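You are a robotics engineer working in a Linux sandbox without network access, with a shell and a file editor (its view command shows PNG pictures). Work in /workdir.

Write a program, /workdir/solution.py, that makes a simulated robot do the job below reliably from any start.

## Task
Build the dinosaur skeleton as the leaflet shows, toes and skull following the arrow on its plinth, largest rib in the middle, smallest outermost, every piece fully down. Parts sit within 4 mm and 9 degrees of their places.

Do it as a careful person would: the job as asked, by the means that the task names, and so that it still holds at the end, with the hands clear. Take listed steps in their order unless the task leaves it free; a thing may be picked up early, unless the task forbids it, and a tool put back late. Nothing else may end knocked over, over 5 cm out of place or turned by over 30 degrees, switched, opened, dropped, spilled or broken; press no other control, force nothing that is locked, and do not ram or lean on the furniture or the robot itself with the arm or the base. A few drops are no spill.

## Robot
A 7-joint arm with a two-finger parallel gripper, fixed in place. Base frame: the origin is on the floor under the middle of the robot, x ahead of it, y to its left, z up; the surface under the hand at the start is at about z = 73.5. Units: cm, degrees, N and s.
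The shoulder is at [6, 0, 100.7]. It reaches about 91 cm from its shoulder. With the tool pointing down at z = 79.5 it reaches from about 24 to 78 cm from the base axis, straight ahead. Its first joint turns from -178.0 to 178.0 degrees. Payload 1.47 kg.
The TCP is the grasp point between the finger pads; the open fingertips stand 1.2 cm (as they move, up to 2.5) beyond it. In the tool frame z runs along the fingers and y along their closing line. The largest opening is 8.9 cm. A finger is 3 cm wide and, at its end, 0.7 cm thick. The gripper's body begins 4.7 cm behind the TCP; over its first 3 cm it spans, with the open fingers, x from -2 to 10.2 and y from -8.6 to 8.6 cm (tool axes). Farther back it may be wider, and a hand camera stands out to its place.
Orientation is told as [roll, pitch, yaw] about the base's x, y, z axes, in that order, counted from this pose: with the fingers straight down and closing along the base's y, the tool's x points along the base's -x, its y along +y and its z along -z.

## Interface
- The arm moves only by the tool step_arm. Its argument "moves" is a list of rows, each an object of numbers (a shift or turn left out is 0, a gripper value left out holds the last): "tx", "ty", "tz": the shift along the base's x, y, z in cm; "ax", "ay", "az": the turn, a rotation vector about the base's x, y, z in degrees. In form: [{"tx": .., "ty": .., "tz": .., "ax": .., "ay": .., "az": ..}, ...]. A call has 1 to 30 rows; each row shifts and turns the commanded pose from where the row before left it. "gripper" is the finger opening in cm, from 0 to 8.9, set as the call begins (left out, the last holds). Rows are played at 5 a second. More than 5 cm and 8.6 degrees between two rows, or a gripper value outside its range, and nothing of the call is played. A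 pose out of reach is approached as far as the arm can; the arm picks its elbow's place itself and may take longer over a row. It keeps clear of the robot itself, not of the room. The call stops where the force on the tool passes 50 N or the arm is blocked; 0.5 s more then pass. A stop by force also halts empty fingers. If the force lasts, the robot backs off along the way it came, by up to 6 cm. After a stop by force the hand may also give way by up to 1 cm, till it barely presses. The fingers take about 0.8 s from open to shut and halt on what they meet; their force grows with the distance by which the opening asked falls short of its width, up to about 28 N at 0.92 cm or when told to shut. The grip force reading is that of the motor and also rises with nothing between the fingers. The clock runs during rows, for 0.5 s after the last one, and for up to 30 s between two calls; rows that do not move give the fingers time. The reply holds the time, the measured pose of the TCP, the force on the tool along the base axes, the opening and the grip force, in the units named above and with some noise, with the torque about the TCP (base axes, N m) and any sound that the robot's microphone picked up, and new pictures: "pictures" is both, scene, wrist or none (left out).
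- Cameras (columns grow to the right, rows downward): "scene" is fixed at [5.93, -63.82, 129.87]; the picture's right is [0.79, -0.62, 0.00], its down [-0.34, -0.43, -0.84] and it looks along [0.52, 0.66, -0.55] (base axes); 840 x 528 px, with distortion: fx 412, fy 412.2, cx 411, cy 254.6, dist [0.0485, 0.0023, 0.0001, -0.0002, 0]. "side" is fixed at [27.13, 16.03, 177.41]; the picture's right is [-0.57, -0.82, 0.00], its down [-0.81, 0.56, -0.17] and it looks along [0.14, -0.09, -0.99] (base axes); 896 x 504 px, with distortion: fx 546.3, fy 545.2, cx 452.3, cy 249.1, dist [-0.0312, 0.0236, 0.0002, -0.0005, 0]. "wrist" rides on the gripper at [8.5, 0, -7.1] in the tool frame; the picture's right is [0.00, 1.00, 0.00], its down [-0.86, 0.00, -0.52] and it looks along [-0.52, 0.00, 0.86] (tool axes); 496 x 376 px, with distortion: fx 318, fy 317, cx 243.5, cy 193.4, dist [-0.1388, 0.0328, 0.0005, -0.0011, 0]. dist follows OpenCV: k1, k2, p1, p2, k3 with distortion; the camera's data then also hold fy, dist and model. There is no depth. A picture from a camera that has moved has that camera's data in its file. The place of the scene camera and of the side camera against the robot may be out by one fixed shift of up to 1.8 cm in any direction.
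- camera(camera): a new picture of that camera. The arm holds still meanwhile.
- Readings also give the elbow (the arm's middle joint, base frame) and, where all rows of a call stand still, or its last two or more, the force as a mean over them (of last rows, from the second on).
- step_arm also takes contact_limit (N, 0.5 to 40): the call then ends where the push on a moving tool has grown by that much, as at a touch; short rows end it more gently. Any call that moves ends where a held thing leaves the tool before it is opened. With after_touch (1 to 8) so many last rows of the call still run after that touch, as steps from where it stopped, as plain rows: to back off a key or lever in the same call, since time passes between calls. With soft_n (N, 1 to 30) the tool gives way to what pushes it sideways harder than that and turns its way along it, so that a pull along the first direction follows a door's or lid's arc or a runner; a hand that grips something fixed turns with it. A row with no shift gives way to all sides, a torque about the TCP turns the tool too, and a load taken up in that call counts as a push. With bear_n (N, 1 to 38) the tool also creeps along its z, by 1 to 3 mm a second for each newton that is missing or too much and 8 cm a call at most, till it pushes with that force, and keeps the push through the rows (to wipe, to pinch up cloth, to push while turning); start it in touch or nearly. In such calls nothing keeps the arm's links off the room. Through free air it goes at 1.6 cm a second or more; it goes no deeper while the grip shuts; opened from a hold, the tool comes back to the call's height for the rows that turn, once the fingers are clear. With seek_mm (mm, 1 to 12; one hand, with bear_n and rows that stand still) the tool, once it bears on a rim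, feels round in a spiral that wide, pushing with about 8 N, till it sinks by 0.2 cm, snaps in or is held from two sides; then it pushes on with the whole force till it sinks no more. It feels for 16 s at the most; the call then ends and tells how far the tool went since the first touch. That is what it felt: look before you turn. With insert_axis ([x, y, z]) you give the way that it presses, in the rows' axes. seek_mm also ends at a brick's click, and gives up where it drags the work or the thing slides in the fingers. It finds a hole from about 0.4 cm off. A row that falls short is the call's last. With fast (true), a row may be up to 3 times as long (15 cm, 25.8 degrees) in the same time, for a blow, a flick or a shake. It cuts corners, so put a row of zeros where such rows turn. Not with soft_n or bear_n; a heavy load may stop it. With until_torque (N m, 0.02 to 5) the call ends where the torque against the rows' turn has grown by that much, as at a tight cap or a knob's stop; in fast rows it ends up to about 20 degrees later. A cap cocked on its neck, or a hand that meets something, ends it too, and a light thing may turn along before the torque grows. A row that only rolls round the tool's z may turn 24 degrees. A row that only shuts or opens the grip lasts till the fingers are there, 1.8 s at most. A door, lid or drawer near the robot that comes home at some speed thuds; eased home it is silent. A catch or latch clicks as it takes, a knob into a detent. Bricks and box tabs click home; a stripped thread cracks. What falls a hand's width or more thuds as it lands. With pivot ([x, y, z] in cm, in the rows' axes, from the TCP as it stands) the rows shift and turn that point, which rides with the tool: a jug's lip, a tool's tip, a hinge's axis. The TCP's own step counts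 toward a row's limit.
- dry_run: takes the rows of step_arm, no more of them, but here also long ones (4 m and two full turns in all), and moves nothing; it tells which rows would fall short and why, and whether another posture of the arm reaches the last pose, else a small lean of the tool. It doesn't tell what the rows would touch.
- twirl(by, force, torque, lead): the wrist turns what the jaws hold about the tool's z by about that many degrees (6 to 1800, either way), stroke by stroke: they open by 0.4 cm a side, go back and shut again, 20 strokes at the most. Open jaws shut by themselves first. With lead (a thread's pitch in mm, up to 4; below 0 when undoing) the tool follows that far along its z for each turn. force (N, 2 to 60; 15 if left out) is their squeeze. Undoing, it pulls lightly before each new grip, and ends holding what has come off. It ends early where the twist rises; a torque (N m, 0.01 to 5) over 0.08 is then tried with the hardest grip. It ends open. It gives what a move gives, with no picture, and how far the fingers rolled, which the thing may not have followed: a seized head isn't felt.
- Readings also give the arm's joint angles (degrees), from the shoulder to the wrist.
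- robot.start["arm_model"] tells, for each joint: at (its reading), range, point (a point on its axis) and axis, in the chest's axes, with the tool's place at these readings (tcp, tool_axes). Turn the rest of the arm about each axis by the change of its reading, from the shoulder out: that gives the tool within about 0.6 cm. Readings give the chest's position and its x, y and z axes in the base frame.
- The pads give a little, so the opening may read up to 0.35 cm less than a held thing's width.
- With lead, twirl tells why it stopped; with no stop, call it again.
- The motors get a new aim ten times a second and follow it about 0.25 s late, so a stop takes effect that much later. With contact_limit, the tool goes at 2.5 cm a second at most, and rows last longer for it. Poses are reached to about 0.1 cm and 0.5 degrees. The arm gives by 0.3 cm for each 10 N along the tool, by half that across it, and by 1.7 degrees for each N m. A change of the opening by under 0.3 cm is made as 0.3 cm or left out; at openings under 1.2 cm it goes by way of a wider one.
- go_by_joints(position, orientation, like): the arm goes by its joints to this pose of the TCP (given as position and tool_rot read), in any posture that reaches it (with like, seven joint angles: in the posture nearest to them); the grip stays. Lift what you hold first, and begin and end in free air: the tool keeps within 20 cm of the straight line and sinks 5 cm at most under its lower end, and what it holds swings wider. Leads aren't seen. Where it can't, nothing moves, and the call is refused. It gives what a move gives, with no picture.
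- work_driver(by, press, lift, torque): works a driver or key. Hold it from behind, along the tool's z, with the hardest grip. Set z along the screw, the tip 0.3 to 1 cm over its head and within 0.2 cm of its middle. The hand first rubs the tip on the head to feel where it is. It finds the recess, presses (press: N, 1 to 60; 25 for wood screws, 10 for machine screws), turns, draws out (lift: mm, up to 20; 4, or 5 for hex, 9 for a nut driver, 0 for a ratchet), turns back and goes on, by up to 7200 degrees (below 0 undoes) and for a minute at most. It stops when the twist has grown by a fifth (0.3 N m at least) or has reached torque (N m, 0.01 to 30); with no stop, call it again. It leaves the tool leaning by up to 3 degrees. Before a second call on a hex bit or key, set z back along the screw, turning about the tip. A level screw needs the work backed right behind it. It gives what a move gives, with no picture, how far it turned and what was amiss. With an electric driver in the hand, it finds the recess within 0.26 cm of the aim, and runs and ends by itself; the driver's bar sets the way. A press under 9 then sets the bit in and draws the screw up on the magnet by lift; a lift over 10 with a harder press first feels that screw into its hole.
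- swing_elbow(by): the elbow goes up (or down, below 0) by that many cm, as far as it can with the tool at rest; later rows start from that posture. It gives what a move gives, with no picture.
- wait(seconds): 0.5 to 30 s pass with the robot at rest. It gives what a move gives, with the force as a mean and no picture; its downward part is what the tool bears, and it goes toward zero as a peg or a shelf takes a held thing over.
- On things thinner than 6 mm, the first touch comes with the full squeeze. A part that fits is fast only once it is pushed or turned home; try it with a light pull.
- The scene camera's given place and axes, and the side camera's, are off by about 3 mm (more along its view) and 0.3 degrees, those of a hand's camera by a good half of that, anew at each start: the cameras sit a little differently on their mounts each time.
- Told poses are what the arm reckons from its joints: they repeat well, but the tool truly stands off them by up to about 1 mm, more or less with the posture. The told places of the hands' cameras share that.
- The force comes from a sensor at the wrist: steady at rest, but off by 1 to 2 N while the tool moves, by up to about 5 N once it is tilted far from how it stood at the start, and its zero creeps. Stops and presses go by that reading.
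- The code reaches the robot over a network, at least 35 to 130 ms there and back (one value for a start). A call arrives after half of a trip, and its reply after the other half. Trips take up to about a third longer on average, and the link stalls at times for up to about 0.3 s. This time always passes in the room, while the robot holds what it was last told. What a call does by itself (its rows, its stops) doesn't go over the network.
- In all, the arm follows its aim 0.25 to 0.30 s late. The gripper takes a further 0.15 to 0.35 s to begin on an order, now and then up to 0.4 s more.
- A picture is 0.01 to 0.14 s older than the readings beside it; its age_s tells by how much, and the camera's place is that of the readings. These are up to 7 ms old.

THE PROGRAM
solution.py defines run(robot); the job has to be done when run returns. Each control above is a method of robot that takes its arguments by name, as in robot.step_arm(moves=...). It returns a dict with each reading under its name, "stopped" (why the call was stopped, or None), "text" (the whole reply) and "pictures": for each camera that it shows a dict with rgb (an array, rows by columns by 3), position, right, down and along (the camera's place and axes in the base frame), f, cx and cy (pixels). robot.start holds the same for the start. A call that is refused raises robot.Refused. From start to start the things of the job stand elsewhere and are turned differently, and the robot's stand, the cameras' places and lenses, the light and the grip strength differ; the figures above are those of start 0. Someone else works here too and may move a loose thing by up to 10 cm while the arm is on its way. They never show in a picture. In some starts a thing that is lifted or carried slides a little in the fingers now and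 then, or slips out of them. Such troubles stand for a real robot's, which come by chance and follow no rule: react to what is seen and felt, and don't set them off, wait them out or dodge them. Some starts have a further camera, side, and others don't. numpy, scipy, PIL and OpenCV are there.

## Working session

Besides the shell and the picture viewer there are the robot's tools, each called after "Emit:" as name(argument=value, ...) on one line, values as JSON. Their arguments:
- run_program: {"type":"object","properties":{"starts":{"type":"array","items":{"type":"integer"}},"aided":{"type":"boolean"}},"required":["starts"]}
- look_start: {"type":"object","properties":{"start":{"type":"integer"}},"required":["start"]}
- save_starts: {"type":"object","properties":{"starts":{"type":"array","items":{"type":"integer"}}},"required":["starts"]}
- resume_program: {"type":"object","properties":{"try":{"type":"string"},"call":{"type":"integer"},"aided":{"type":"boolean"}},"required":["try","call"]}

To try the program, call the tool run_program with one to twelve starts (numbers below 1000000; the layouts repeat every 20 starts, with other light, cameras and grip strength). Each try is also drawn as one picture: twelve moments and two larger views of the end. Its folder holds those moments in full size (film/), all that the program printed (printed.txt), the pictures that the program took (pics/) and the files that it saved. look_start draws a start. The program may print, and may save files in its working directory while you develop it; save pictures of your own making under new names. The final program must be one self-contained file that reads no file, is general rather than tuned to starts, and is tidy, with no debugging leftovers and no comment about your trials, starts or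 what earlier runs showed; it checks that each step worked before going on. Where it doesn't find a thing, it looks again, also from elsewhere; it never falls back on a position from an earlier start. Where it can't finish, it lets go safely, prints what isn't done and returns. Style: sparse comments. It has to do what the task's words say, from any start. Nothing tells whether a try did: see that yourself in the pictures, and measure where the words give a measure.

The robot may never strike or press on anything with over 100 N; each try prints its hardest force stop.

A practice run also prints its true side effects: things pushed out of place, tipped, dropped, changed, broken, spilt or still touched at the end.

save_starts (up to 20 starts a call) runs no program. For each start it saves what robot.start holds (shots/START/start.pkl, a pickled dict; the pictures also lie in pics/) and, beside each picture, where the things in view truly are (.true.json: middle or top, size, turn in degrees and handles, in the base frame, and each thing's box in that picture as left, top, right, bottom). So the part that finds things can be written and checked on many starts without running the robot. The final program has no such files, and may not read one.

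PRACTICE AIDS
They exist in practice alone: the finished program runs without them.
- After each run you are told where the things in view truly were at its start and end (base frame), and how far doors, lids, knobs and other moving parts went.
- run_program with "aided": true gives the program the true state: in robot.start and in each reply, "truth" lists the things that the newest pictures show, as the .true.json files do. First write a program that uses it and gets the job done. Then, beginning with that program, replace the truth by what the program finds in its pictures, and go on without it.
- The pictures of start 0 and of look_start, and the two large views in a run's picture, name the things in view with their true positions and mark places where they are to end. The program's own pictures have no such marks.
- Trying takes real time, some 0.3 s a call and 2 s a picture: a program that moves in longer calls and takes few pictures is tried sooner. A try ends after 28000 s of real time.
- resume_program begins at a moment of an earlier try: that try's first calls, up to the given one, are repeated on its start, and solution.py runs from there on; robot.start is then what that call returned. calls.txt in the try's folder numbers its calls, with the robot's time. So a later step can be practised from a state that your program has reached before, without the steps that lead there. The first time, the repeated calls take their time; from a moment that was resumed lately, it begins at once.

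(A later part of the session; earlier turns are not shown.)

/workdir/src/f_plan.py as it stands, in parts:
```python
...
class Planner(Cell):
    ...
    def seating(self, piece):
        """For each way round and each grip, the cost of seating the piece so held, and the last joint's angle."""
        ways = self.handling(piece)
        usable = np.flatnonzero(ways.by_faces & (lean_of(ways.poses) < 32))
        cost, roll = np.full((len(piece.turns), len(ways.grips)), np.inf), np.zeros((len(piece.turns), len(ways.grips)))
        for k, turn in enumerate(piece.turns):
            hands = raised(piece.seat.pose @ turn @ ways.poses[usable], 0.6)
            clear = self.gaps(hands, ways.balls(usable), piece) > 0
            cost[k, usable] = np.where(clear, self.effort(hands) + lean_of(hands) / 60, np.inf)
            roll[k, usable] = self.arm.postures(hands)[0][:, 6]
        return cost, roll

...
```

```bash
cd /workdir && cat src/g_job.py; cat dev/hook.py dev/build.py
```

```text
# ---------------------------------------------------------------- the job

class Builder(Planner):

    def take(self, piece, grip):
        """Closes the fingers on the piece; returns the way to draw it out."""
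        arm = self.arm
        goal = piece.pose @ grip.pose
        opening = grip.width + max([PLAY] + [play for play in (1.1, 1.5)
                                             if self.gaps(goal, hand_balls(grip.width + play), piece)[0] > 0.05])
        way = self.way_out(goal, hand_balls(opening))[0]
        clear = apply(piece.pose, piece.shape.rim)[:, 2].max() + 1 - goal[2, 3] + lean_of(goal) / 30 if way is UP else 10
        arm.grip(opening)
        self.travel(pose(*way * max(clear + 0.8, (self.table + 11 - goal[2, 3]) * (way is UP))) @ goal)
        if piece.base is not None and not self.track(piece.base, [self.look()]):
            raise Trouble('its rack was moved')
        goal = arm.eased(piece.pose @ grip.pose, 3)[0]
        arm.follow([pose(*way * clear) @ goal])
        near = pose(*way * (0 if grip.by_faces else 0.8)) @ goal
        if arm.follow([near], stride=0.5, contact_limit=4) and arm.feel(near[:3, 3] - arm.hand[:3, 3]) > 0.3:
            self.back_off(way, clear)
            raise Trouble('the fingers met something')
        arm.settle(near, UP, 0.1)
        if not grip.by_faces:
            short = arm.feel(-1.1 * way)
            dbg('  felt', short)
            if short > 0.65:
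                self.back_off(way, clear)
                raise Trouble('the fingers met something')
        arm.grip(0)
        dbg('  gripped', arm.opening, p6(inv(goal) @ arm.hand), way)
        if not 0.7 * grip.width < arm.opening < grip.width + 0.35:
            arm.grip(opening)
            self.back_off(way, clear)
            raise Trouble('the fingers missed it')
        if piece.base is not None:
            fit([self.look()], piece.base, self.things, [0.02, 0.02, 0, 0, 0, 0.1], (4, 3),
                riders=[other for other in self.pieces if other.base is piece.base])
        way = self.lift_way(piece, arm.hand, grip.width)[0]
        off = inv(piece.pose @ grip.pose) @ arm.hand
        piece.base, piece.local = arm, inv(grip.pose @ pose(off[0, 3], 0, off[2, 3], pitch=np.degrees(off[0, 2])))
        arm.holding = True
        return line(arm.hand, pose(*way * (2.2 if way is UP else 10)) @ arm.hand, 0.7, 8)

    def back_off(self, way, distance):
        self.arm.follow([pose(*way * distance) @ self.arm.hand], stride=1)

    def release(self, piece, play):
        arm = self.arm
        top = apply(piece.pose, piece.shape.rim)[:, 2].max()
        piece.lose()
        arm.holding = False
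        arm.grip(min(arm.opening + play, WIDE))
        self.back_off(UP, np.clip(top + 1.5 - arm.hand[2, 3] + lean_of(arm.hand) / 30, 2, 6))

    def put_down(self, piece, place, lead=()):
        arm = self.arm
        goal = place @ inv(piece.local)
        self.travel(raised(goal, 2.6), lead)
        arm.settle(raised(goal, 2.6), UP, 0.3)
        floor = min(self.gaps(goal, hand_balls(round(arm.opening, 1)))[0] + 0.3, 1.5)
        short = arm.feel(-(2.6 + floor) * UP, 2.5)
        dbg('  put down', short - floor, p6(inv(place) @ piece.pose))
        self.release(piece, 1.4)

    def hover(self, hand):
        """A pose near this one from which the held piece and its joint are both seen clear of other pieces."""
        piece, level = self.held, pose(*hand[:3, 3], yaw_of(hand))
        hands = self.lifted([level @ pose(x, y) @ inv(level) @ hand for x in (0, -3, 3, 5) for y in (0, -2, 2, -4, 4)])
        corners = apply(piece.local, piece.shape.rings.mean(0)) - CAMERA
        tip = corners[np.argmax(corners[:, 0] / corners[:, 2])]
        sight = np.concatenate([CAMERA + np.outer(np.arange(1, 2.5, 0.03), tip - slide * UP) for slide in (-1, 0, 1, 3)])
        room = np.min([prism.distance(apply(inv(T) @ hands, sight)).min(1)
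                       for prism, T in self.solids() if prism.colour == WOOD], 0)
        cost = norm(hands[:, :3, 3] - hand[:3, 3], axis=1) / 20 - np.minimum(room, 0.8) + self.effort(hands) / 10
        if len(piece.supports) == 1:
            balls = np.r_[piece.balls(piece.local), [(-1.3, y, 0.3, 0.7) for y in (-self.arm.opening, self.arm.opening)]]
            rays = unit(apply(inv(hands), self.joint(piece, piece.supports[0]) @ piece.supports[0].aim[:3, :3].T
                              + piece.supports[0].aim[:3, 3]) - CAMERA)
            cost -= np.minimum((norm(np.cross(balls[:, :3] - CAMERA, rays), axis=2) - balls[:, 3]).min(1), 0.6)
            cost += rays[:, 0, 0] > 0.5
        elif not piece.supports:
            cost[::5] += 0.2
        return hands[cost.argmin()]

    @staticmethod
    def joint(piece, support):
        """The point of the support, in its own frame, on which the piece sits."""
        rim = support.shape.rim
        return rim[piece.shape.distance(apply(inv(piece.seat.pose) @ support.aim, rim)).argmin()]

    def slide_in_hand(self, view):
        """Measures, from where the held piece ends in the picture, how far it has slid down."""
        piece = self.held
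        before, slides = piece.pose, np.arange(3.5, -0.6, -0.05)
        corners = view.project(apply(before, piece.shape.rings.mean(0)) - slides[:, None, None] * UP)
        tips = corners[np.arange(len(slides)), corners[..., 1].argmin(1)]
        seen, behind = (sample(image, tips, HIDDEN, cv2.INTER_NEAREST)
                        for image in (view.colours(self.table_hue), view.draw(self.solids())))
        votes = np.where(behind < WOOD, (seen == WOOD) - 0.5, 0) - 0.01 * np.sign(slides)
        slide = slides[np.cumsum(votes).argmin()]
        piece.put(raised(before, -slide), self.arm)
        score = fit([view], piece, self.things, [0, 0.05, 0.3, 0, 0, 0], (4, 3))
        dbg('  in hand', slide, score, p6(inv(before) @ piece.pose)[:3])

    def true_seat(self, piece, turn, view):
        """The piece's place, allowing for how the pieces that bear it stand in their joints."""
        seat, points, shifts = piece.seat.pose @ turn, [], []
        for support in piece.supports:
            support.put(support.aim, self.plinth)
            sway = 0.1 if support.supports else 0.01
            score = fit([view], support, self.things, [0.03, sway, 0, 1.5, 0, 0.3], (8, 4, 3))
            if score < 0.6:
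                support.put(support.aim, self.plinth)
            joint = self.joint(piece, support)
            points.append(apply(support.aim, joint)[0])
            shifts.append(apply(support.pose, joint)[0] - points[-1])
            dbg('  support', score, shifts[-1] @ self.plinth.pose[:3, :3])
        if not points:
            return seat
        span = points[-1] - points[0]
        twist = np.degrees(np.cross(span, shifts[-1] - shifts[0])[2] / max(span @ span, 1))
        return nudged(seat, [*np.mean(shifts, 0)[:2], 0, 0, 0, twist])

    def lower_into(self, piece, seat, offsets):
        """Lowers the held piece into its joint, trying a little aside where it lands on the rim."""
        arm, depth = self.arm, piece.seat.depth
        goal = seat @ inv(piece.local)
        # Pushing on the tail or the neck would lever the backbone out, so those pieces drop the last bit.
        heights = np.arange(0.45 if piece.overhangs else -0.3, 1, 0.05)
        end = heights[np.argmax(self.gaps([raised(goal, h) for h in heights], hand_balls(2 * piece.shape.half)) > 0.03)]
        entry, lowest = raised(goal, depth + 0.8), piece.local[:3, 3] * (not piece.supports)
        arm.follow(self.route(arm.hand, raised(goal, depth + 2.5)))
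        if arm.follow([entry], stride=0.4, contact_limit=3) and arm.feel(entry[:3, 3] - arm.hand[:3, 3]):
            return False
        for x, y in offsets:
            arm.settle(pose(*seat[:3, :3] @ [x, y, 0]) @ entry, lowest)
            short = arm.feel((goal[2, 3] + end - arm.hand[2, 3]) * UP)
            dbg('  down', end, p6(inv(seat) @ piece.pose), bool(short))
            if short < 0.15 or end + short < 0.5:
                return True
            entry = raised(goal, end + short + 0.5)
            self.back_off(UP, 0.5)
            if end + short > depth + 0.45 or piece.overhangs:
                break
        return False

    def insert(self, piece, turn, lead):
        for offsets in ([(0, 0), (0.18, 0), (-0.18, 0)], [(0, 0), (0, 0.18), (0, -0.18), (0.36, 0), (-0.36, 0)]):
            for _ in range(3):
                self.travel(self.hover(raised(piece.seat.pose @ turn @ inv(piece.local), piece.seat.depth + 2.5)), lead)
                view, lead = self.look(), ()
                if self.track(self.plinth, [view]):
                    break
            else:
                return False
            self.slide_in_hand(view)
            if self.lower_into(piece, self.true_seat(piece, turn, view), offsets):
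                self.release(piece, 0.8)
                piece.put(piece.seat.pose @ turn, self.plinth)
                return True
            lead = line(self.arm.hand, raised(self.arm.hand, 2.5), 0.7, 8)
        return False

    def judge(self, piece, views):
        """Measures a piece on the model and notes whether it is fully down."""
        aim, tried = piece.aim, []
        for height in (0, 1):
            piece.put(raised(aim, height), self.plinth)
            tried.append((fit(views, piece, self.things, [0.1, 0.1, 0.5, 2, 2, 2], (8, 4, 3)) - height / 20, piece.pose))
            if tried[0][0] > 0.9:
                break
        score, T = max(tried, key=lambda t: t[0])
        piece.put(T, self.plinth)
        piece.done = score > 0.7 and piece.within(0.33, 7 if piece.name != 'backbone' else 2.5)
        dbg('  inspect', score, np.r_[(piece.middle - apply(aim, piece.shape.middle)[0]) @ aim[:3, :3], p6(inv(aim) @ T)[3:]], piece.name, piece.done)
        if score <= 0.7:
            piece.put(aim, self.plinth)

    def inspect(self, piece, count=2):
        marks = apply(piece.aim, piece.shape.rim[::len(piece.shape.rim) // 8])
        for _ in range(3):
            views = self.look_round(marks, 17 + np.ptp(piece.shape.rim[:, 0]) / 3, count, piece)
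            if self.track(self.plinth, views):
                break
        self.judge(piece, views)

    def press(self, piece):
        """Presses a piece that stands proud with the shut fingertips, over its joints and no lower than its place."""
        arm, rim = self.arm, piece.shape.rim
        for x in {'backbone': (-7, 7), 'cross bar': (-3.4, 3.4)}.get(piece.name, (0,)):
            top = piece.aim @ pose(x, 0, rim[abs(rim[:, 0] - x) < 0.7, 2].max())
            hands = np.array([top @ pose(yaw=yaw) for yaw in (-90, 90)])
            cost = np.where(self.gaps(raised(hands, 0.3), hand_balls(0), piece) > 0.1, self.effort(hands), np.inf)
            if np.isfinite(cost.min()):
                arm.grip(0)
                self.travel(raised(hands[cost.argmin()], 3))
                short = arm.feel(-3 * UP, 3 if piece.overhangs else 5)
                dbg('  pressed', piece.name, short)
                self.back_off(UP, 3)

    def move(self, piece):
        """Takes the piece and brings it to its seat, or to a rest from which that will be easier."""
        grip, turn, place = self.choose(piece)
        if piece.base is None:
            self.handling(piece).distrust(grip)
        lead = self.take(piece, grip)
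        if turn is None:
            self.put_down(piece, place, lead)
        elif self.insert(piece, turn, lead):
            self.inspect(piece)
        else:
            self.back_off(UP, 3)
            piece.put(raised(piece.pose, -1), self.arm)
            self.put_down(piece, self.parking(piece, grip))

    def mend(self, piece):
        """Has a closer look at a piece that did not seem fully down, and presses it if it is not."""
        self.inspect(piece, 3)
        for support in piece.supports if not piece.done else ():
            self.mend(support)
        if not piece.done:
            self.press(piece)
            self.inspect(piece, 3)

    def let_go(self):
        """Lowers whatever is held till it touches, and opens the fingers."""
        piece = self.held
        if piece and self.arm.holding:
            try:
                self.arm.feel((self.table - self.arm.hand[2, 3]) * UP)
                self.release(piece, 1)
            except Trouble:
                pass
        if self.held:
            piece.lose()
            self.back_off(UP, 3)

    def fit_piece(self, piece):
        for _ in range(12):
            try:
                if piece.base is self.plinth:
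                    self.mend(piece)
                    if piece.done or any(piece in other.supports and other.base is self.plinth for other in self.pieces):
                        return
                    piece.lose()
                if not piece.known:
                    self.find(piece)
                    if piece.within(0.3, 7):
                        piece.put(piece.pose, self.plinth)
                        piece.done = True
                        return
                self.move(piece)
                if piece.done:
                    return
            except (Trouble, self.arm.robot.Refused) as trouble:
                dbg('TROUBLE', piece.name, trouble)
                if not piece.known:
                    return
                if piece.base is None or (piece.base in self.racks and 'fingers' in str(trouble)):
                    piece.lose()
                self.let_go()

    def review(self):
        """Looks at the whole model from all round and measures every piece on it."""
        placed = [piece for piece in self.pieces if piece.base is self.plinth]
        for _ in range(3):
            self.travel(self.lifted([raised(self.arm.hand, 5)])[0])
            self.arm.grip(WIDE)
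            views = self.look_round(apply(self.plinth.pose, [0, 0, 10]), 28, 5, *self.things)
            if self.track(self.plinth, views):
                break
        for piece in placed:
            self.judge(piece, views)

    def build(self):
        self.survey()
        self.calibrate()
        for _ in range(3):
            for piece in self.pieces:
                if not piece.done and all(support.done for support in piece.supports):
                    dbg('=====', piece.name)
                    self.fit_piece(piece)
            dbg('===== review')
            self.review()
            if all(piece.done for piece in self.pieces):
                return


def run(robot):
    builder = Builder(robot)
    try:
        builder.build()
    except (Trouble, robot.Refused) as trouble:
        print('Stopped:', trouble)
    builder.let_go()
    builder.back_off(UP, max(1, builder.table + 30 - builder.arm.hand[2, 3]))
    missing = [piece.name for piece in builder.pieces if not piece.done]
    print('Not in place: ' + ', '.join(missing) if missing else 'The skeleton is complete.')


# ==== development recorder
import pickle as _pickle, time as _time, traceback as _tb
_run = run
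class _Rec:
    def __init__(s, robot):
        s._r = robot; s.start = robot.start; s.Refused = robot.Refused; s.log = [('start', {}, robot.start)]
    def __getattr__(s, name):
        f = getattr(s._r, name)
        def call(**k):
            try: r = _state['inject'](f, name, k) if 'inject' in _state else f(**k)
            except s.Refused as e:
                s.log.append((name, k, 'REFUSED ' + str(e))); dbg('REFUSED', name, e); raise
            b = _state.get('b')
            if b is not None:
                r = dict(r, snap=(b.mount.copy(), b.table, b.table_hue, [(t.base.name if t.base in b.things else t.base and 'arm', None if t.local is None else t.local.copy(), getattr(t, 'done', 0), getattr(t, 'last_seen', None)) for t in b.things]))
            s.log.append((name, k, r)); _state['n'] = len(s.log) - 1; _state['t'] = r.get('time_s', _state['t'])
            if r.get('truth'): _state['truth'] = r['truth']
            return r
        return call
_state = {'n': 0, 't': 0, 'f': None, 'truth': None}
_init = Cell.__init__
def _init2(s, robot): _init(s, robot); _state['b'] = s
Cell.__init__ = _init2
def dbg(*a):
    with np.printoptions(precision=2, suppress=True, linewidth=200):
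        print('[%d %.0f]' % (_state['n'], _state['t']), *[round(float(x), 2) if isinstance(x, (float, np.floating)) else x for x in a], file=_state['f'], flush=True)
def p6(T):
    return np.r_[T[:3, 3], Rotation.from_matrix(T[:3, :3]).as_euler('xyz', degrees=True)[::-1]]
def run(robot):
    r = _Rec(robot); _state['f'] = None if type(robot).__name__ == 'Replay' else open('log.txt', 'w'); t = _time.process_time()
    try: _run(r)
    except Exception: dbg(_tb.format_exc()); print(_tb.format_exc()[-600:])
    finally:
        dbg('cpu', _time.process_time() - t)
        if _state['f'] and _state.get('b'): _pickle.dump(_state['b'].plan and _state['b'].plan.__dict__, open('plan.pkl', 'wb'))
        if _state['f']: _pickle.dump(r.log, open('rec.pkl', 'wb'))
"""build.py [final | test_main.py]: joins src/*.py to solution.py; lines starting with dbg( are dropped in the final build"""
import sys,glob,re
src=''.join(open(f).read() for f in sorted(glob.glob('/workdir/src/*.py')))
if sys.argv[1:]==['final']:
    src=''.join(l for l in src.splitlines(True) if not l.strip().startswith('dbg(')).rstrip()+'\n'
else:
    for f in sys.argv[1:]: src+='\n'+open(f).read()
    src+=open('/workdir/dev/hook.py').read()
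compile(src,'solution.py','exec')
open('/workdir/solution.py','w').write(src)
```

```bash
cd /workdir && cat src/c_wsearch.py; cat /tmp/t.py; cat dev/r.py dev/p.py dev/o.py dev/c.py dev/s.sh
```

```text
class Clues:
    """The edges in a view that none of the known solids accounts for."""
    BINS, UNSEEN = 12, 0.35

    def __init__(self, view, solids, table):
        self.view = view
        colours, drawing = view.colours(table), view.draw(solids)
        wooden = np.isin(colours, (TABLE, WOOD, HIDDEN))
        self.outside = cv2.distanceTransform(np.uint8(~wooden), cv2.DIST_L2, 3)
        known = cv2.dilate(view.blocked, np.ones((3, 3)))
        for prism, T in solids:
            for polygon in view.faces(prism, T):
                cv2.polylines(known, [fixed_point(polygon)], True, 1, 3, shift=3)
                if prism.colour == OTHER:
                    fill(known, polygon, 1)
        self.floor = np.float32(self.UNSEEN) * ((known > 0) | (drawing >= WOOD))

        image = cv2.GaussianBlur(np.log(view.rgb + 30), (0, 0), 0.6)
        dx, dy = (np.int16(1000 * cv2.Sobel(image, -1, a, 1 - a)) for a in (1, 0))
        steep = np.hypot(dx, dy)
        noise = max(3.5 * float(np.median(steep.max(2))), 90)
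        edge = (cv2.Canny(dx, dy, noise, 1.6 * noise, L2gradient=True) > 0) & (known == 0) & (self.outside < 3)
        turn = np.angle(((dy - 1j * dx) ** 2).sum(2))
        self.away = np.array([cv2.distanceTransform(np.uint8(~edge | (np.cos(turn - middle) < 0.75)), cv2.DIST_L2, 5)
                              for middle in np.arange(self.BINS) * 2 * np.pi / self.BINS])

    def cells(self, pixels):
        column, row = np.moveaxis(np.clip(pixels + 0.5, 0, np.array(self.floor.shape[::-1]) - 1).astype(int), -1, 0)
        return row, column

    def near(self, points):
        """How well each point lies on such an edge."""
        cells = self.cells(self.view.project(points))
        return np.maximum(1 / (1 + (self.away.min(0)[cells] / 3) ** 2), self.floor[cells])

    def support(self, prism, poses, blur, count):
        """How well, at each pose, the outline of the face towards the camera lies on such edges."""
        pick = np.linspace(0, len(prism.rim) - 1, min(count, len(prism.rim))).astype(int)
        seen = np.float32(inv(self.view.camera) @ poses)
        facing = np.sign((seen[:, :3, 1] * seen[:, :3, 3]).sum(1, keepdims=True))
        seen[:, :3, 3] -= prism.half * facing * seen[:, :3, 1]
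        points = apply(seen, prism.rim[pick])
        along = np.cross(prism.rim_normals[pick], [0, 1, 0]) @ np.swapaxes(seen[:, :3, :3], 1, 2)
        flat = points[..., :2] / np.maximum(points[..., 2:], 0.3)
        along = along[..., :2] - flat * along[..., 2:]
        bins = np.round(np.arctan2(along[..., 1], along[..., 0]) * self.BINS / np.pi).astype(int) % self.BINS
        cells = self.cells(flat * self.view.focal + self.view.centre)
        merit = np.maximum(1 / (1 + (self.away[(bins, *cells)] / blur) ** 2), self.floor[cells])
        return (merit - 0.3 * (self.outside[cells] > 2 + blur)).mean(1)


def evolve(clues, prism, poses, steps, rng, freedom=1.0):
    """Lets each pose climb towards the clues in ever smaller random steps. Returns the best and its score."""
    size = np.sqrt(((prism.rim - prism.middle) ** 2).sum(1).mean())
    poses, back = np.reshape(poses, (-1, 4, 4)) @ pose(*prism.middle), pose(*-prism.middle)
    for step in steps:
        keep = int(np.clip(4000 * step ** 2, 8, 500))
        brood = np.clip(10 * keep // len(poses), 1, 200) + 30 * (step < 0.1)
        jumps = rng.normal(size=(brood, len(poses), 6)) * np.repeat([step, 57 * step / size], 3) * freedom
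        jumps *= rng.random(jumps.shape) < 0.6
        jumps[0] = 0
        tried = (poses @ nudged(np.eye(4), jumps.reshape(-1, 6)).reshape(brood, -1, 4, 4)).reshape(-1, 4, 4)
        scores = np.mean([clue.support(prism, tried @ back, 1.2 + 10 * step, 40 if step > 0.1 else 250)
                          for clue in clues], 0).reshape(brood, -1)
        order = np.argsort(-scores.max(0))[:keep]
        poses = tried.reshape(brood, -1, 4, 4)[scores.argmax(0)[order], order]
    return poses[0] @ back, scores.max()


def search(clues, prism, centre, rng):
    """The likeliest pose, any way up, of a prism within a hand's length of centre, and its score."""
    span = np.arange(-16, 16, 0.4)
    points = np.stack(np.meshgrid(span, span, np.arange(0.5, 16, 0.4)), -1).reshape(-1, 3) + centre
    near = np.mean([clue.near(points) for clue in clues], 0)
    seeds = points[np.argsort(-near)[:4 * len(prism.rim)]]
    count = 30000
    poses = np.tile(np.eye(4), (count, 1, 1))
    lean = np.degrees(np.arcsin(rng.uniform(-1, 1, count)))
    lean[::4] = 90 * np.sign(lean[::4])
    angles = np.c_[rng.uniform(0, 360, count), lean, rng.uniform(0, 360, count)]
    poses[:, :3, :3] = Rotation.from_euler('yxz', angles, degrees=True).as_matrix()
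    poses[:, :3, 3] = rng.choice(seeds, count) - apply(poses, rng.choice(prism.rim, count)[:, None])[:, 0]
    return evolve(clues, prism, poses, np.geomspace(0.45, 0.02, 45), rng)


exec(open('/workdir/dev/r.py').read())
K=pickle.load(open('/workdir/dev/flat.pkl','rb'))
n=217; ids,mount,table,hue,poses=K[n]; L=rec('_start%d'%n)
b=Builder(Replay(L,0)); b.mount[:]=mount; b.table=table; b.table_hue=hue
print(b.arm.limits[3])
for t,T in zip(b.things[:4],poses): t.put(T)
b.plan=Plan([vw(L,i,b.mount) for i in range(13) if L[i][1].get('pictures')],hue,table)
for p in b.pieces:
    t0=time.time(); h=b.handling(p); t1=time.time()
    after,resting=h.costs(b.seating(p)[0].min(0))
    print(p.name,len(h.grips),h.by_faces.sum(),'t %.1f'%(t1-t0),[(int(p6(r)[4]) if abs(r[2,1])<.5 else 'F',int(lean_of(r)),round(float(v),1)) for r,v in zip(h.rests,resting)])
    t1=time.time(); b.choose(p); t2=time.time()
    p.put(pose(52,38,table,20)@h.rests[0])
    try: b.choose(p)
    except Trouble as e: print(e)
    print('   %.1f %.1f'%(t2-t1,time.time()-t2))
    p.put(p.seat.pose,b.plinth)
"""exec me: rec(pattern) -> log list; vw(L,i,mount) -> View of call i; replay(pattern, upto) -> Builder after replaying"""
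exec(open('/workdir/dev/w.py').read())
def rdir(p): return sorted(glob.glob('/workdir/runs/*%s'%p) or glob.glob('/workdir/runs/%s*'%p))[-1]
def rec(p): return pickle.load(open(rdir(p)+'/rec.pkl','rb'))
def handof(r):
    a,b,c=r['tool_rot']; return pose(*r['position'],c,b,a)@pose(z=-TIP)
def vw(L,i,mount=None):
    r=L[i][2]; return View(r['pictures']['wrist'],handof(r),r['grip_width'],np.eye(4) if mount is None else mount)
class End(BaseException): pass
class Replay:
    class Refused(Exception): pass
    def __init__(s,L,upto): s.L=L; s.i=0; s.start=L[0][2]; s.upto=upto
    def __getattr__(s,name):
        def call(**k):
            s.i+=1
            if s.i>s.upto or s.i>=len(s.L): raise End()
            n,kk,r=s.L[s.i]
            if n!=name or kk.get('pictures')!=k.get('pictures'): print('DIVERGED at',s.i,n,name); raise End()
            if isinstance(r,str): raise s.Refused(r)
            return r
        return call
def replay(p,upto,quiet=True):
    global dbg
    L=rec(p); b=Builder(Replay(L,upto)); old=dbg
    if quiet: dbg=lambda *a:0
    try: b.build()
    except End: pass
    dbg=old
    return b,L
def gam(im): return (255*(np.asarray(im)/255.)**.7).astype(np.uint8)
def label(im,t): im=np.ascontiguousarray(im); cv2.putText(im,str(t),(3,14),0,.5,(255,255,0),1); return im

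def restore(p,i,L=None):
    """the Builder as it stood when call i was made, with call i's reply as the arm's state"""
    L=L or rec(p); b=Builder(Replay(L,0)); m,b.table,b.table_hue,ts=L[i][2]['snap']; b.mount[:]=m; b.arm.state=L[i][2]
    by={t.name:t for t in b.stands}; by['arm']=b.arm; by[None]=None
    for t,(base,local,done,last) in zip(b.things,ts): t.base,t.local,t.done,t.last_seen=by[base],local,done,last
    b.plan=Plan.__new__(Plan); b.plan.__dict__=pickle.load(open(rdir(p)+'/plan.pkl','rb')) or {}
    return b,L
def outline(im,v,shape,T,k=1,c=(0,255,255)):
    for r in apply(T,shape.rings): cv2.polylines(im,[fixed_point((v.project(r)+.5)*k-.5)],True,c,1,cv2.LINE_AA,3)
"""p.py RUN i j k ... : mosaic of the wrist pictures of those calls -> /tmp/p.png"""
exec(open('/workdir/dev/r.py').read())
L=rec(sys.argv[1]); ids=[]
for a in sys.argv[2:]:
    ids+=[i for i in range(int(a.split('-')[0]),min(len(L),int(a.split('-')[-1])+1)) if not isinstance(L[i][2],str) and L[i][2].get('pictures',{}).get('wrist')]
mosaic([label(gam(L[i][2]['pictures']['wrist']['rgb']),i) for i in ids],min(3,len(ids)) if len(ids)!=4 else 2,'/tmp/p.png')
"""o.py RUN:i RUN:i ... overlays after replay -> /tmp/p.png"""
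exec(open('/workdir/dev/r.py').read())
ims=[];k=1;box=None
for a in sys.argv[1:]:
    if a=='z': k,box=2,(138,40,398,280); continue
    p,ii=a.split(':')
    for i in map(int,ii.split(',')):
        b,L=replay(p,i); ims.append(label(overlay(vw(L,i,b.mount),b.things,k,box),a[-12:].split(':')[0]+' %d'%i))
mosaic(ims,min(3,len(ims)),'/tmp/p.png')
import sys,pickle,glob,numpy as np
d=sorted(glob.glob('/workdir/runs/*%s*'%sys.argv[1]))[-1]; L=pickle.load(open(d+'/rec.pkl','rb'))
np.set_printoptions(precision=2,suppress=True,linewidth=200)
for i in range(int(sys.argv[2]),min(len(L),int(sys.argv[3])+1)):
    n,k,r=L[i]; k=dict(k)
    if 'moves' in k: m=k.pop('moves'); k['sum']=(len(m),np.array([[x.get(a,0) for a in('tx','ty','tz','ax','ay','az')] for x in m]).sum(0).round(2).tolist())
    if isinstance(r,str): print(i,n,k,r); continue
    ex=[l[:200] for l in r['text'].split('\n') if l.split(':')[0] not in('time_s','position','tool_rot','ft_force','torque','grip_width','grasp_force','joint angles','elbow','chest position','chest axes',"joints allow a turn about the tool's z of") and 'pics/' not in l]
    print(i,n[:4],k if n=='step_arm' else '',r['position'],r['tool_rot'],r['ft_force'],r['grip_width'],ex)
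#!/bin/bash
# compact per-piece summary
for d in runs/$1*; do echo "## $d"; awk '/=====/{printf "\n%s %s%s:", $1,$4,substr($5,1,1)} /in hand/{printf " sl %s(%s)", $5,$6} /gripped/{printf " g%s",$4} / down /{gsub(/[\[\]]/," "); printf " dn %s %s", $7, ($NF=="True")?"T":""} /inspect/{gsub(/[\[\]]/," ");printf " in(%s) %s",$4,$7} /DROPPED|TRUE|calibrate|Trouble:/{printf " %s",$0}' $d/log.txt; echo; done
```

View /workdir/start0/pics/000_scene.png

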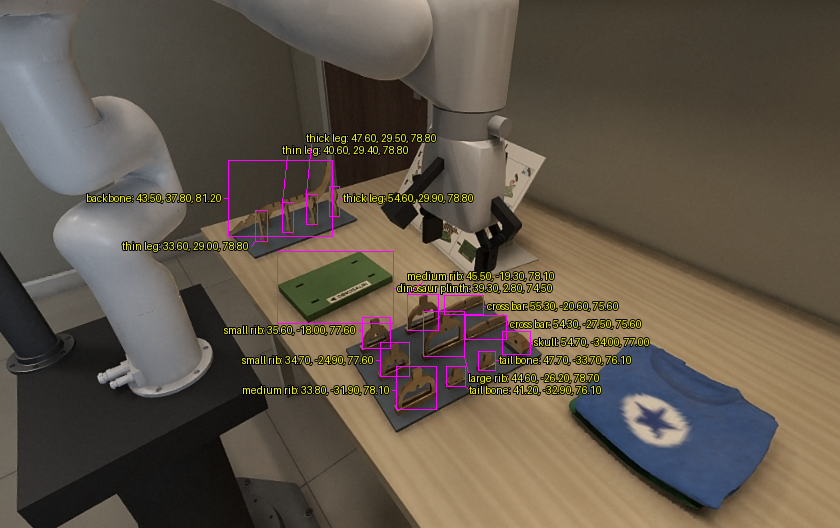

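```bash
cd /workdir && cat dev/w.py && sed -i 's/hands = raised(piece.seat.pose @ turn @ ways.poses\[usable\], 0.6)/hands = raised(piece.seat.pose @ turn @ ways.poses[usable], 0.8)/' src/f_plan.py && python3 dev/build.py && time python3 /tmp/t.py
```

```text
import sys,subprocess,time; sys.path[:0]=['/workdir/dev','/workdir']
from u import *
exec(''.join(open(f).read() for f in sorted(glob.glob('/workdir/src/*.py'))))
def dbg(*a): print(*[round(float(x),2) if isinstance(x,(float,np.floating)) else x for x in a])
def p6(T): return np.r_[T[:3,3],Rotation.from_matrix(T[:3,:3]).as_euler('xyz',degrees=True)[::-1]]
_s=pickle.load(open('/workdir/shots/0/start.pkl','rb')); _c=_s['pictures']['wrist']
def camT(c):
    R,C=RC(c);T=np.eye(4);T[:3,:3]=R.T;T[:3,3]=C;return T
CAM=inv(pose(*_s['position'])@pose(z=-2.5))@camT(_c)
def mkview(c,g,mount): return View(c,camT(c)@inv(CAM),g,mount)
def overlay(v,things,k=1,box=None):
    im=cv2.resize((255*(v.rgb/255)**.7).astype(np.uint8),None,fx=k,fy=k,interpolation=cv2.INTER_CUBIC)
    sol=[s for t in things if t.known for s in t.placed_solids()]; d=v.draw(sol)
    b=cv2.resize(v.blocked,None,fx=k,fy=k,interpolation=cv2.INTER_NEAREST); im[cv2.Canny(b*255,50,100)>0]=(255,255,0)
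    for p,T in sol:
        m=v.match(p,T,d,3); px=v.project(m[:,:3]); e=abs(((px-m[:,5:7])*m[:,3:5]).sum(1))
        for q,ok in zip(px,(e<1.5)&(m[:,7]>.2)): cv2.circle(im,tuple(np.round((q+.5)*k-.5).astype(int).tolist()),int(k>1),(0,255,255) if ok else (255,0,0),-1)
    return im if box is None else im[int(box[1]*k):int(box[3]*k),int(box[0]*k):int(box[2]*k)]
def rs(s): return {k:round(float(v),2) for k,v in s.items()}
PAL=np.uint8([(220,200,160),(60,90,200),(0,160,0),(255,255,255),(200,60,0),(90,90,90),(0,0,0)])
[ 23. 181.]
thin leg 2208 770 t 0.6 [('F', 89, 4.6), ('F', 89, 4.6), (85, 94, 4.0), (0, 180, 6.6), (-88, 88, 4.1), (0, 0, 1.5)]
  choose 12 0.02 after 0.02 grip [  0.    0.    4.6 180.    0.    0. ] 0.5 0.0 lean 0.0
  choose 465 3.75 after 1.5 grip [  0.021  -0.922   3.453 -75.489  43.08   20.754] 1.3 2.08 lean 45.0
  parking 5 [0. 0. 0.] [ 55.075  33.957  73.509 -30.      0.      0.   ] 0.68
   0.1 0.6
thin leg 2208 770 t 0.0 [('F', 89, 4.6), ('F', 89, 4.6), (85, 94, 4.0), (0, 180, 6.6), (-88, 88, 4.1), (0, 0, 1.5)]
  choose 12 0.02 after 0.02 grip [  0.    0.    4.6 180.    0.    0. ] 0.5 0.0 lean 0.0
  choose 460 3.75 after 1.5 grip [  0.021  -0.922   3.453 -75.489  43.08   20.754] 1.3 2.08 lean 45.0
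  parking 5 [0. 0. 0.] [ 52.075  36.957  73.509 -30.      0.      0.   ] 0.71
   0.1 0.6
thick leg 2348 796 t 0.5 [('F', 89, 4.5), ('F', 89, 4.5), (88, 91, 4.0), (0, 180, 6.6), (-83, 83, 4.0), (0, 0, 1.5)]
  choose 12 0.1 after 0.1 grip [  0.    0.    4.6 180.    0.    0. ] 0.5 0.0 lean 0.0
  choose 501 3.36 after 1.5 grip [  0.562  -0.869   6.725 -63.435  37.761  39.232] 3.5 1.69 lean 45.0
  parking 5 [0. 0. 0.] [ 58.     28.016  73.509 -90.      0.      0.   ] 0.77
   0.1 0.7
thick leg 2348 796 t 0.0 [('F', 89, 4.5), ('F', 89, 4.5), (88, 91, 4.0), (0, 180, 6.6), (-83, 83, 4.0), (0, 0, 1.5)]
  choose 12 0.12 after 0.0 grip [0.  0.  4.6 0.  0.  0. ] 0.5 0.0 lean 0.0
  choose 489 3.36 after 1.5 grip [  0.562  -0.869   6.725 -63.435  37.761  39.232] 3.5 1.69 lean 45.0
  parking 5 [0. 0. 0.] [ 58.     28.016  73.509 -90.      0.      0.   ] 0.77
   0.1 0.6
cross bar 2148 796 t 0.4 [('F', 89, 6.9), ('F', 89, 6.9), (85, 85, 4.0), (0, 180, 6.5), (-85, 85, 4.0), (0, 0, 1.5)]
  choose 8 0.0 after 0.0 grip [  0.     0.     1.05 180.     0.     0.  ] 0.5 0.0 lean 0.0
  choose 101 8.13 after 6.9 grip [  1.07   -0.379   1.55  158.      0.    -90.   ] 2.1 1.22 lean 22.0
  parking 0 [  0.   0. -90.] [ 41.329  61.003  73.759  90.      0.    -90.   ] 0.91
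   0.1 0.7
cross bar 2148 796 t 0.0 [('F', 89, 6.9), ('F', 89, 6.9), (85, 85, 4.0), (0, 180, 6.5), (-85, 85, 4.0), (0, 0, 1.5)]
  choose 7 0.0 after 0.0 grip [  0.     0.     1.05 180.     0.     0.  ] 0.5 0.0 lean 0.0
  choose 101 8.13 after 6.9 grip [  1.07   -0.379   1.55  158.      0.    -90.   ] 2.1 1.22 lean 22.0
  parking 0 [  0.   0. -90.] [ 41.329  61.003  73.759  90.      0.    -90.   ] 0.91
   0.1 0.8
backbone 5432 1566 t 1.7 [('F', 89, 5.7), ('F', 89, 5.7), (-19, 160, 10.9), (4, 4, 1.5)]
  choose 12 0.05 after 0.05 grip [  0.8   0.   -3.6 180.    0.    0. ] 0.5 0.0 lean 0.0
  choose 60 44.76 after 5.66 grip [  0.85   0.18  -1.1  180.     0.   -90.  ] 2.2 1.16 lean 0.0
  parking 0 [  0.   0. -90.] [ 39.171  60.259  73.759  90.      0.    -90.   ] 6.6
   0.1 3.1
large rib 1404 844 t 0.6 [('F', 89, 4.7), ('F', 89, 4.7), (50, 129, 8.1), (0, 180, 10.5), (-50, 129, 8.1), (0, 0, 1.5)]
  choose 12 0.0 after 0.0 grip [  0.    0.    6.2 180.    0.    0. ] 0.5 0.0 lean 0.0
  choose 64 5.9 after 4.69 grip [  -1.177    0.33     6.382 -180.      15.     -90.   ] 4.4 1.21 lean 0.0
  parking 0 [  0.   0. -90.] [ 60.509  23.655  73.759  30.      0.    -90.   ] 0.93
   0.1 0.6
medium rib 1890 734 t 0.5 [('F', 89, 4.4), ('F', 89, 4.4), (57, 122, 7.7), (0, 180, 7.4), (-57, 122, 7.7), (0, 0, 1.5)]
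  choose 12 0.0 after 0.0 grip [  0.    0.    5.1 180.    0.    0. ] 0.5 0.0 lean 0.0
  choose 252 4.75 after 1.5 grip [  0.288  -0.922   5.624 104.511 -43.08  -20.754] 1.6 2.81 lean 45.0
  parking 5 [0. 0. 0.] [58.    28.    73.509 30.     0.     0.   ] 0.71
   0.1 0.7
medium rib 1890 734 t 0.0 [('F', 89, 4.4), ('F', 89, 4.4), (57, 122, 7.7), (0, 180, 7.4), (-57, 122, 7.7), (0, 0, 1.5)]
  choose 12 0.0 after 0.0 grip [  0.    0.    5.1 180.    0.    0. ] 0.5 0.0 lean 0.0
  choose 252 4.75 after 1.5 grip [  0.288  -0.922   5.624 104.511 -43.08  -20.754] 1.6 2.81 lean 45.0
  parking 5 [0. 0. 0.] [58.    28.    73.509 30.     0.     0.   ] 0.71
   0.1 0.7
small rib 2062 630 t 0.5 [('F', 89, 4.7), ('F', 89, 4.7), (65, 114, 7.7), (0, 180, 7.6), (-65, 114, 7.7), (0, 0, 1.5)]
  choose 12 0.0 after 0.0 grip [  0.   0.   4. 180.   0.   0.] 0.5 0.0 lean 0.0
  choose 385 4.16 after 1.5 grip [ -0.022  -0.798   2.287 104.511 -43.08  -20.754] 4.5 2.21 lean 45.0
  parking 5 [0. 0. 0.] [58.    25.    73.509 60.     0.     0.   ] 0.8
   0.1 0.6
small rib 2062 630 t 0.0 [('F', 89, 4.7), ('F', 89, 4.7), (65, 114, 7.7), (0, 180, 7.6), (-65, 114, 7.7), (0, 0, 1.5)]
  choose 12 0.0 after 0.0 grip [  0.   0.   4. 180.   0.   0.] 0.5 0.0 lean 0.0
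  choose 385 4.16 after 1.5 grip [ -0.022  -0.798   2.287 104.511 -43.08  -20.754] 4.5 2.21 lean 45.0
  parking 5 [0. 0. 0.] [58.    25.    73.509 60.     0.     0.   ] 0.8
   0.1 0.7
tail bone 1710 422 t 0.4 [('F', 89, 4.7), ('F', 89, 4.7), (75, 75, 3.1), (61, 118, 5.7), (0, 180, 7.7), (-61, 118, 5.7), (-75, 75, 3.1), (0, 0, 1.5)]
  choose 12 0.0 after 0.0 grip [  0.    0.    1.4 180.    0.    0. ] 0.5 0.0 lean 0.0
  choose 316 4.42 after 1.5 grip [  0.258  -0.922   2.123 -75.489  43.08   20.754] 1.4 2.75 lean 45.0
  parking 7 [0. 0. 0.] [ 39.998  61.003  73.509 -60.      0.      0.   ] 0.83
   0.1 0.7
tail bone 1710 422 t 0.0 [('F', 89, 4.7), ('F', 89, 4.7), (75, 75, 3.1), (61, 118, 5.7), (0, 180, 7.7), (-61, 118, 5.7), (-75, 75, 3.1), (0, 0, 1.5)]
  choose 12 0.0 after 0.0 grip [  0.    0.    1.4 180.    0.    0. ] 0.5 0.0 lean 0.0
  choose 314 4.42 after 1.5 grip [  0.258  -0.922   2.123 -75.489  43.08   20.754] 1.4 2.75 lean 45.0
  parking 7 [0. 0. 0.] [ 39.998  61.003  73.509 -60.      0.      0.   ] 0.83
   0.1 0.6
skull 2324 560 t 0.4 [('F', 89, 5.8), ('F', 89, 5.8), (0, 0, 2.5), (26, 153, 7.9), (-58, 121, 5.4), (-80, 80, 2.9)]
  choose 12 0.01 after 0.01 grip [ 0.6  0.  -0.5  0.   0.   0. ] 1.5 0.0 lean 4.0
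  choose 355 6.98 after 5.83 grip [  0.05   0.43   1.3  180.     0.   -90.  ] 2.6 1.15 lean 0.0
  parking 0 [  0.   0. -90.] [ 59.311  27.818  74.259 120.      0.    -90.   ] 0.74
   0.1 0.6
real	0m21.233s
user	0m23.894s
sys	0m0.167s
```

Emit:
run_program(starts=[1,202,207], aided=true)

```text
start 1: the program ran to its end; ended at 105 s after 53 calls; force stops 0; side effects: none; picture: runs/017_start1/film.png
truly, at the start (base frame, cm): dinosaur plinth middle [28.5, 43.8, 74.5], turned 170.0 degrees; thin leg middle [7.4, 51.1, 78.8], turned -48.0 degrees; thin leg middle [12.6, 55.8, 78.8], turned -48.0 degrees; thick leg middle [17.9, 60.4, 78.8], turned -48.0 degrees; thick leg middle [23.0, 65.1, 78.8], turned -48.0 degrees; cross bar middle [58.0, 31.9, 75.6], turned -47.0 degrees; cross bar middle [62.8, 26.7, 75.6], turned -47.0 degrees; backbone middle [9.4, 64.1, 81.2], turned -138.0 degrees; small rib middle [43.5, 18.4, 77.6], turned -47.0 degrees; medium rib middle [53.0, 8.1, 78.1], turned -47.0 degrees; large rib middle [55.6, 20.1, 78.7], turned -47.0 degrees; medium rib middle [50.8, 25.2, 78.1], turned -47.0 degrees; small rib middle [48.3, 13.3, 77.6], turned -47.0 degrees; tail bone middle [58.5, 13.2, 76.1], turned -47.0 degrees; tail bone middle [63.3, 17.6, 76.1], turned -47.0 degrees; skull middle [68.0, 22.9, 77.0], turned -47.0 degrees
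truly, at the end (base frame, cm): dinosaur plinth middle [28.5, 43.8, 74.5], turned 170.0 degrees; thin leg middle [36.1, 46.0, 78.8], turned 170.0 degrees; thin leg middle [12.6, 55.8, 78.8], turned -48.0 degrees; thick leg middle [17.9, 60.4, 78.8], turned -48.0 degrees; thick leg middle [23.0, 65.1, 78.8], turned -48.0 degrees; cross bar middle [58.0, 31.9, 75.6], turned -47.0 degrees; cross bar middle [62.8, 26.7, 75.6], turned -47.0 degrees; backbone middle [9.4, 64.1, 81.2], turned -138.0 degrees; small rib middle [43.5, 18.4, 77.6], turned -47.0 degrees; medium rib middle [53.0, 8.1, 78.1], turned -47.0 degrees; large rib middle [55.6, 20.1, 78.7], turned -47.0 degrees; medium rib middle [50.8, 25.2, 78.1], turned -47.0 degrees; small rib middle [48.3, 13.3, 77.6], turned -47.0 degrees; tail bone middle [58.5, 13.2, 76.1], turned -47.0 degrees; tail bone middle [63.3, 17.6, 76.1], turned -47.0 degrees; skull middle [68.0, 22.9, 77.0], turned -47.0 degrees
~~~~~~~~~~^^^^^^^
  File "solution.py", line 1463, in fit_piece
    self.move(piece)
    ~~~~~~~~~^^^^^^^
  File "solution.py", line 1421, in move
    self.inspect(piece)
    ~~~~~~~~~~~~^^^^^^^
  File "solution.py", line 1393, in inspect
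    views = self.look_round(marks, 17 + np.ptp(piece.shape.rim[:, 0]) / 3, count, piece)
  File "solution.py", line 958, in look_round
    rays = points[:, None] + unit(eyes - points)[:, :, None] * np.arange(1, 14, 0.5)[:, None]
                                  ~~~~~^~~~~~~~
ValueError: operands could not be broadcast together with shapes (272,272,3) (9,3)

start 202: the program ran to its end; ended at 104 s after 53 calls; force stops 0; side effects: none; picture: runs/017_start202/film.png
truly, at the start (base frame, cm): dinosaur plinth middle [42.7, -0.3, 74.5], turned 24.0 degrees; thin leg middle [27.6, 26.8, 78.8], turned -81.0 degrees; thin leg middle [34.5, 28.0, 78.8], turned -81.0 degrees; thick leg middle [41.4, 28.9, 78.8], turned -81.0 degrees; thick leg middle [48.3, 30.0, 78.8], turned -81.0 degrees; cross bar middle [48.8, -19.1, 75.6], turned -85.0 degrees; cross bar middle [49.3, -26.1, 75.6], turned -85.0 degrees; backbone middle [36.4, 36.7, 81.2], turned -171.0 degrees; small rib middle [29.0, -20.8, 77.6], turned -85.0 degrees; medium rib middle [30.2, -34.7, 78.1], turned -85.0 degrees; large rib middle [39.6, -26.9, 78.7], turned -85.0 degrees; medium rib middle [39.0, -19.9, 78.1], turned -85.0 degrees; small rib middle [29.6, -27.7, 77.6], turned -85.0 degrees; tail bone middle [37.7, -34.1, 76.1], turned -85.0 degrees; tail bone middle [44.1, -33.6, 76.1], turned -85.0 degrees; skull middle [51.1, -32.3, 77.0], turned -85.0 degrees
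truly, at the end (base frame, cm): dinosaur plinth middle [42.7, -0.3, 74.5], turned 24.0 degrees; thin leg middle [37.4, -6.3, 78.8], turned 24.0 degrees; thin leg middle [34.4, 27.9, 78.8], turned -81.0 degrees; thick leg middle [41.4, 28.9, 78.8], turned -81.0 degrees; thick leg middle [48.3, 30.0, 78.8], turned -81.0 degrees; cross bar middle [48.8, -19.1, 75.6], turned -85.0 degrees; cross bar middle [49.3, -26.1, 75.6], turned -85.0 degrees; backbone middle [36.4, 36.7, 81.2], turned -171.0 degrees; small rib middle [29.0, -20.8, 77.6], turned -85.0 degrees; medium rib middle [30.2, -34.7, 78.1], turned -85.0 degrees; large rib middle [39.6, -26.9, 78.7], turned -85.0 degrees; medium rib middle [39.0, -19.9, 78.1], turned -85.0 degrees; small rib middle [29.6, -27.7, 77.6], turned -85.0 degrees; tail bone middle [37.7, -34.1, 76.1], turned -85.0 degrees; tail bone middle [44.1, -33.6, 76.1], turned -85.0 degrees; skull middle [51.1, -32.3, 77.0], turned -85.0 degrees
~~~~~~~~~~^^^^^^^
  File "solution.py", line 1463, in fit_piece
    self.move(piece)
    ~~~~~~~~~^^^^^^^
  File "solution.py", line 1421, in move
    self.inspect(piece)
    ~~~~~~~~~~~~^^^^^^^
  File "solution.py", line 1393, in inspect
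    views = self.look_round(marks, 17 + np.ptp(piece.shape.rim[:, 0]) / 3, count, piece)
  File "solution.py", line 958, in look_round
    rays = points[:, None] + unit(eyes - points)[:, :, None] * np.arange(1, 14, 0.5)[:, None]
                                  ~~~~~^~~~~~~~
ValueError: operands could not be broadcast together with shapes (272,272,3) (9,3)

start 207: the program ran to its end; ended at 105 s after 52 calls; force stops 0; side effects: none; picture: runs/017_start207/film.png
truly, at the start (base frame, cm): dinosaur plinth middle [35.0, 46.2, 74.5], turned -146.0 degrees; thin leg middle [14.7, 52.7, 78.8], turned -36.0 degrees; thin leg middle [18.8, 58.4, 78.8], turned -36.0 degrees; thick leg middle [23.0, 64.0, 78.8], turned -36.0 degrees; thick leg middle [27.1, 69.7, 78.8], turned -36.0 degrees; cross bar middle [62.7, 35.4, 75.6], turned -43.0 degrees; cross bar middle [67.9, 30.7, 75.6], turned -43.0 degrees; backbone middle [14.0, 66.0, 81.2], turned -126.0 degrees; small rib middle [49.3, 20.8, 77.6], turned -43.0 degrees; medium rib middle [59.6, 11.4, 78.1], turned -43.0 degrees; large rib middle [61.3, 23.5, 78.7], turned -43.0 degrees; medium rib middle [56.1, 28.2, 78.1], turned -43.0 degrees; small rib middle [54.5, 16.1, 77.6], turned -43.0 degrees; tail bone middle [64.7, 16.9, 76.1], turned -43.0 degrees; tail bone middle [69.1, 21.7, 76.1], turned -43.0 degrees; skull middle [73.4, 27.3, 77.0], turned -43.0 degrees
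truly, at the end (base frame, cm): dinosaur plinth middle [35.0, 46.2, 74.5], turned -146.0 degrees; thin leg middle [39.0, 53.0, 78.8], turned -145.0 degrees; thin leg middle [18.8, 58.4, 78.8], turned -36.0 degrees; thick leg middle [23.0, 64.0, 78.8], turned -36.0 degrees; thick leg middle [27.1, 69.7, 78.8], turned -36.0 degrees; cross bar middle [62.7, 35.4, 75.6], turned -43.0 degrees; cross bar middle [67.9, 30.7, 75.6], turned -43.0 degrees; backbone middle [14.0, 65.9, 81.2], turned -126.0 degrees; small rib middle [49.3, 20.8, 77.6], turned -43.0 degrees; medium rib middle [59.6, 11.4, 78.1], turned -43.0 degrees; large rib middle [61.3, 23.5, 78.7], turned -43.0 degrees; medium rib middle [56.1, 28.2, 78.1], turned -43.0 degrees; small rib middle [54.5, 16.1, 77.6], turned -43.0 degrees; tail bone middle [64.7, 16.9, 76.1], turned -43.0 degrees; tail bone middle [69.1, 21.7, 76.1], turned -43.0 degrees; skull middle [73.4, 27.3, 77.0], turned -43.0 degrees
~~~~~~~~~~^^^^^^^
  File "solution.py", line 1463, in fit_piece
    self.move(piece)
    ~~~~~~~~~^^^^^^^
  File "solution.py", line 1421, in move
    self.inspect(piece)
    ~~~~~~~~~~~~^^^^^^^
  File "solution.py", line 1393, in inspect
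    views = self.look_round(marks, 17 + np.ptp(piece.shape.rim[:, 0]) / 3, count, piece)
  File "solution.py", line 958, in look_round
    rays = points[:, None] + unit(eyes - points)[:, :, None] * np.arange(1, 14, 0.5)[:, None]
                                  ~~~~~^~~~~~~~
ValueError: operands could not be broadcast together with shapes (272,272,3) (9,3)
```

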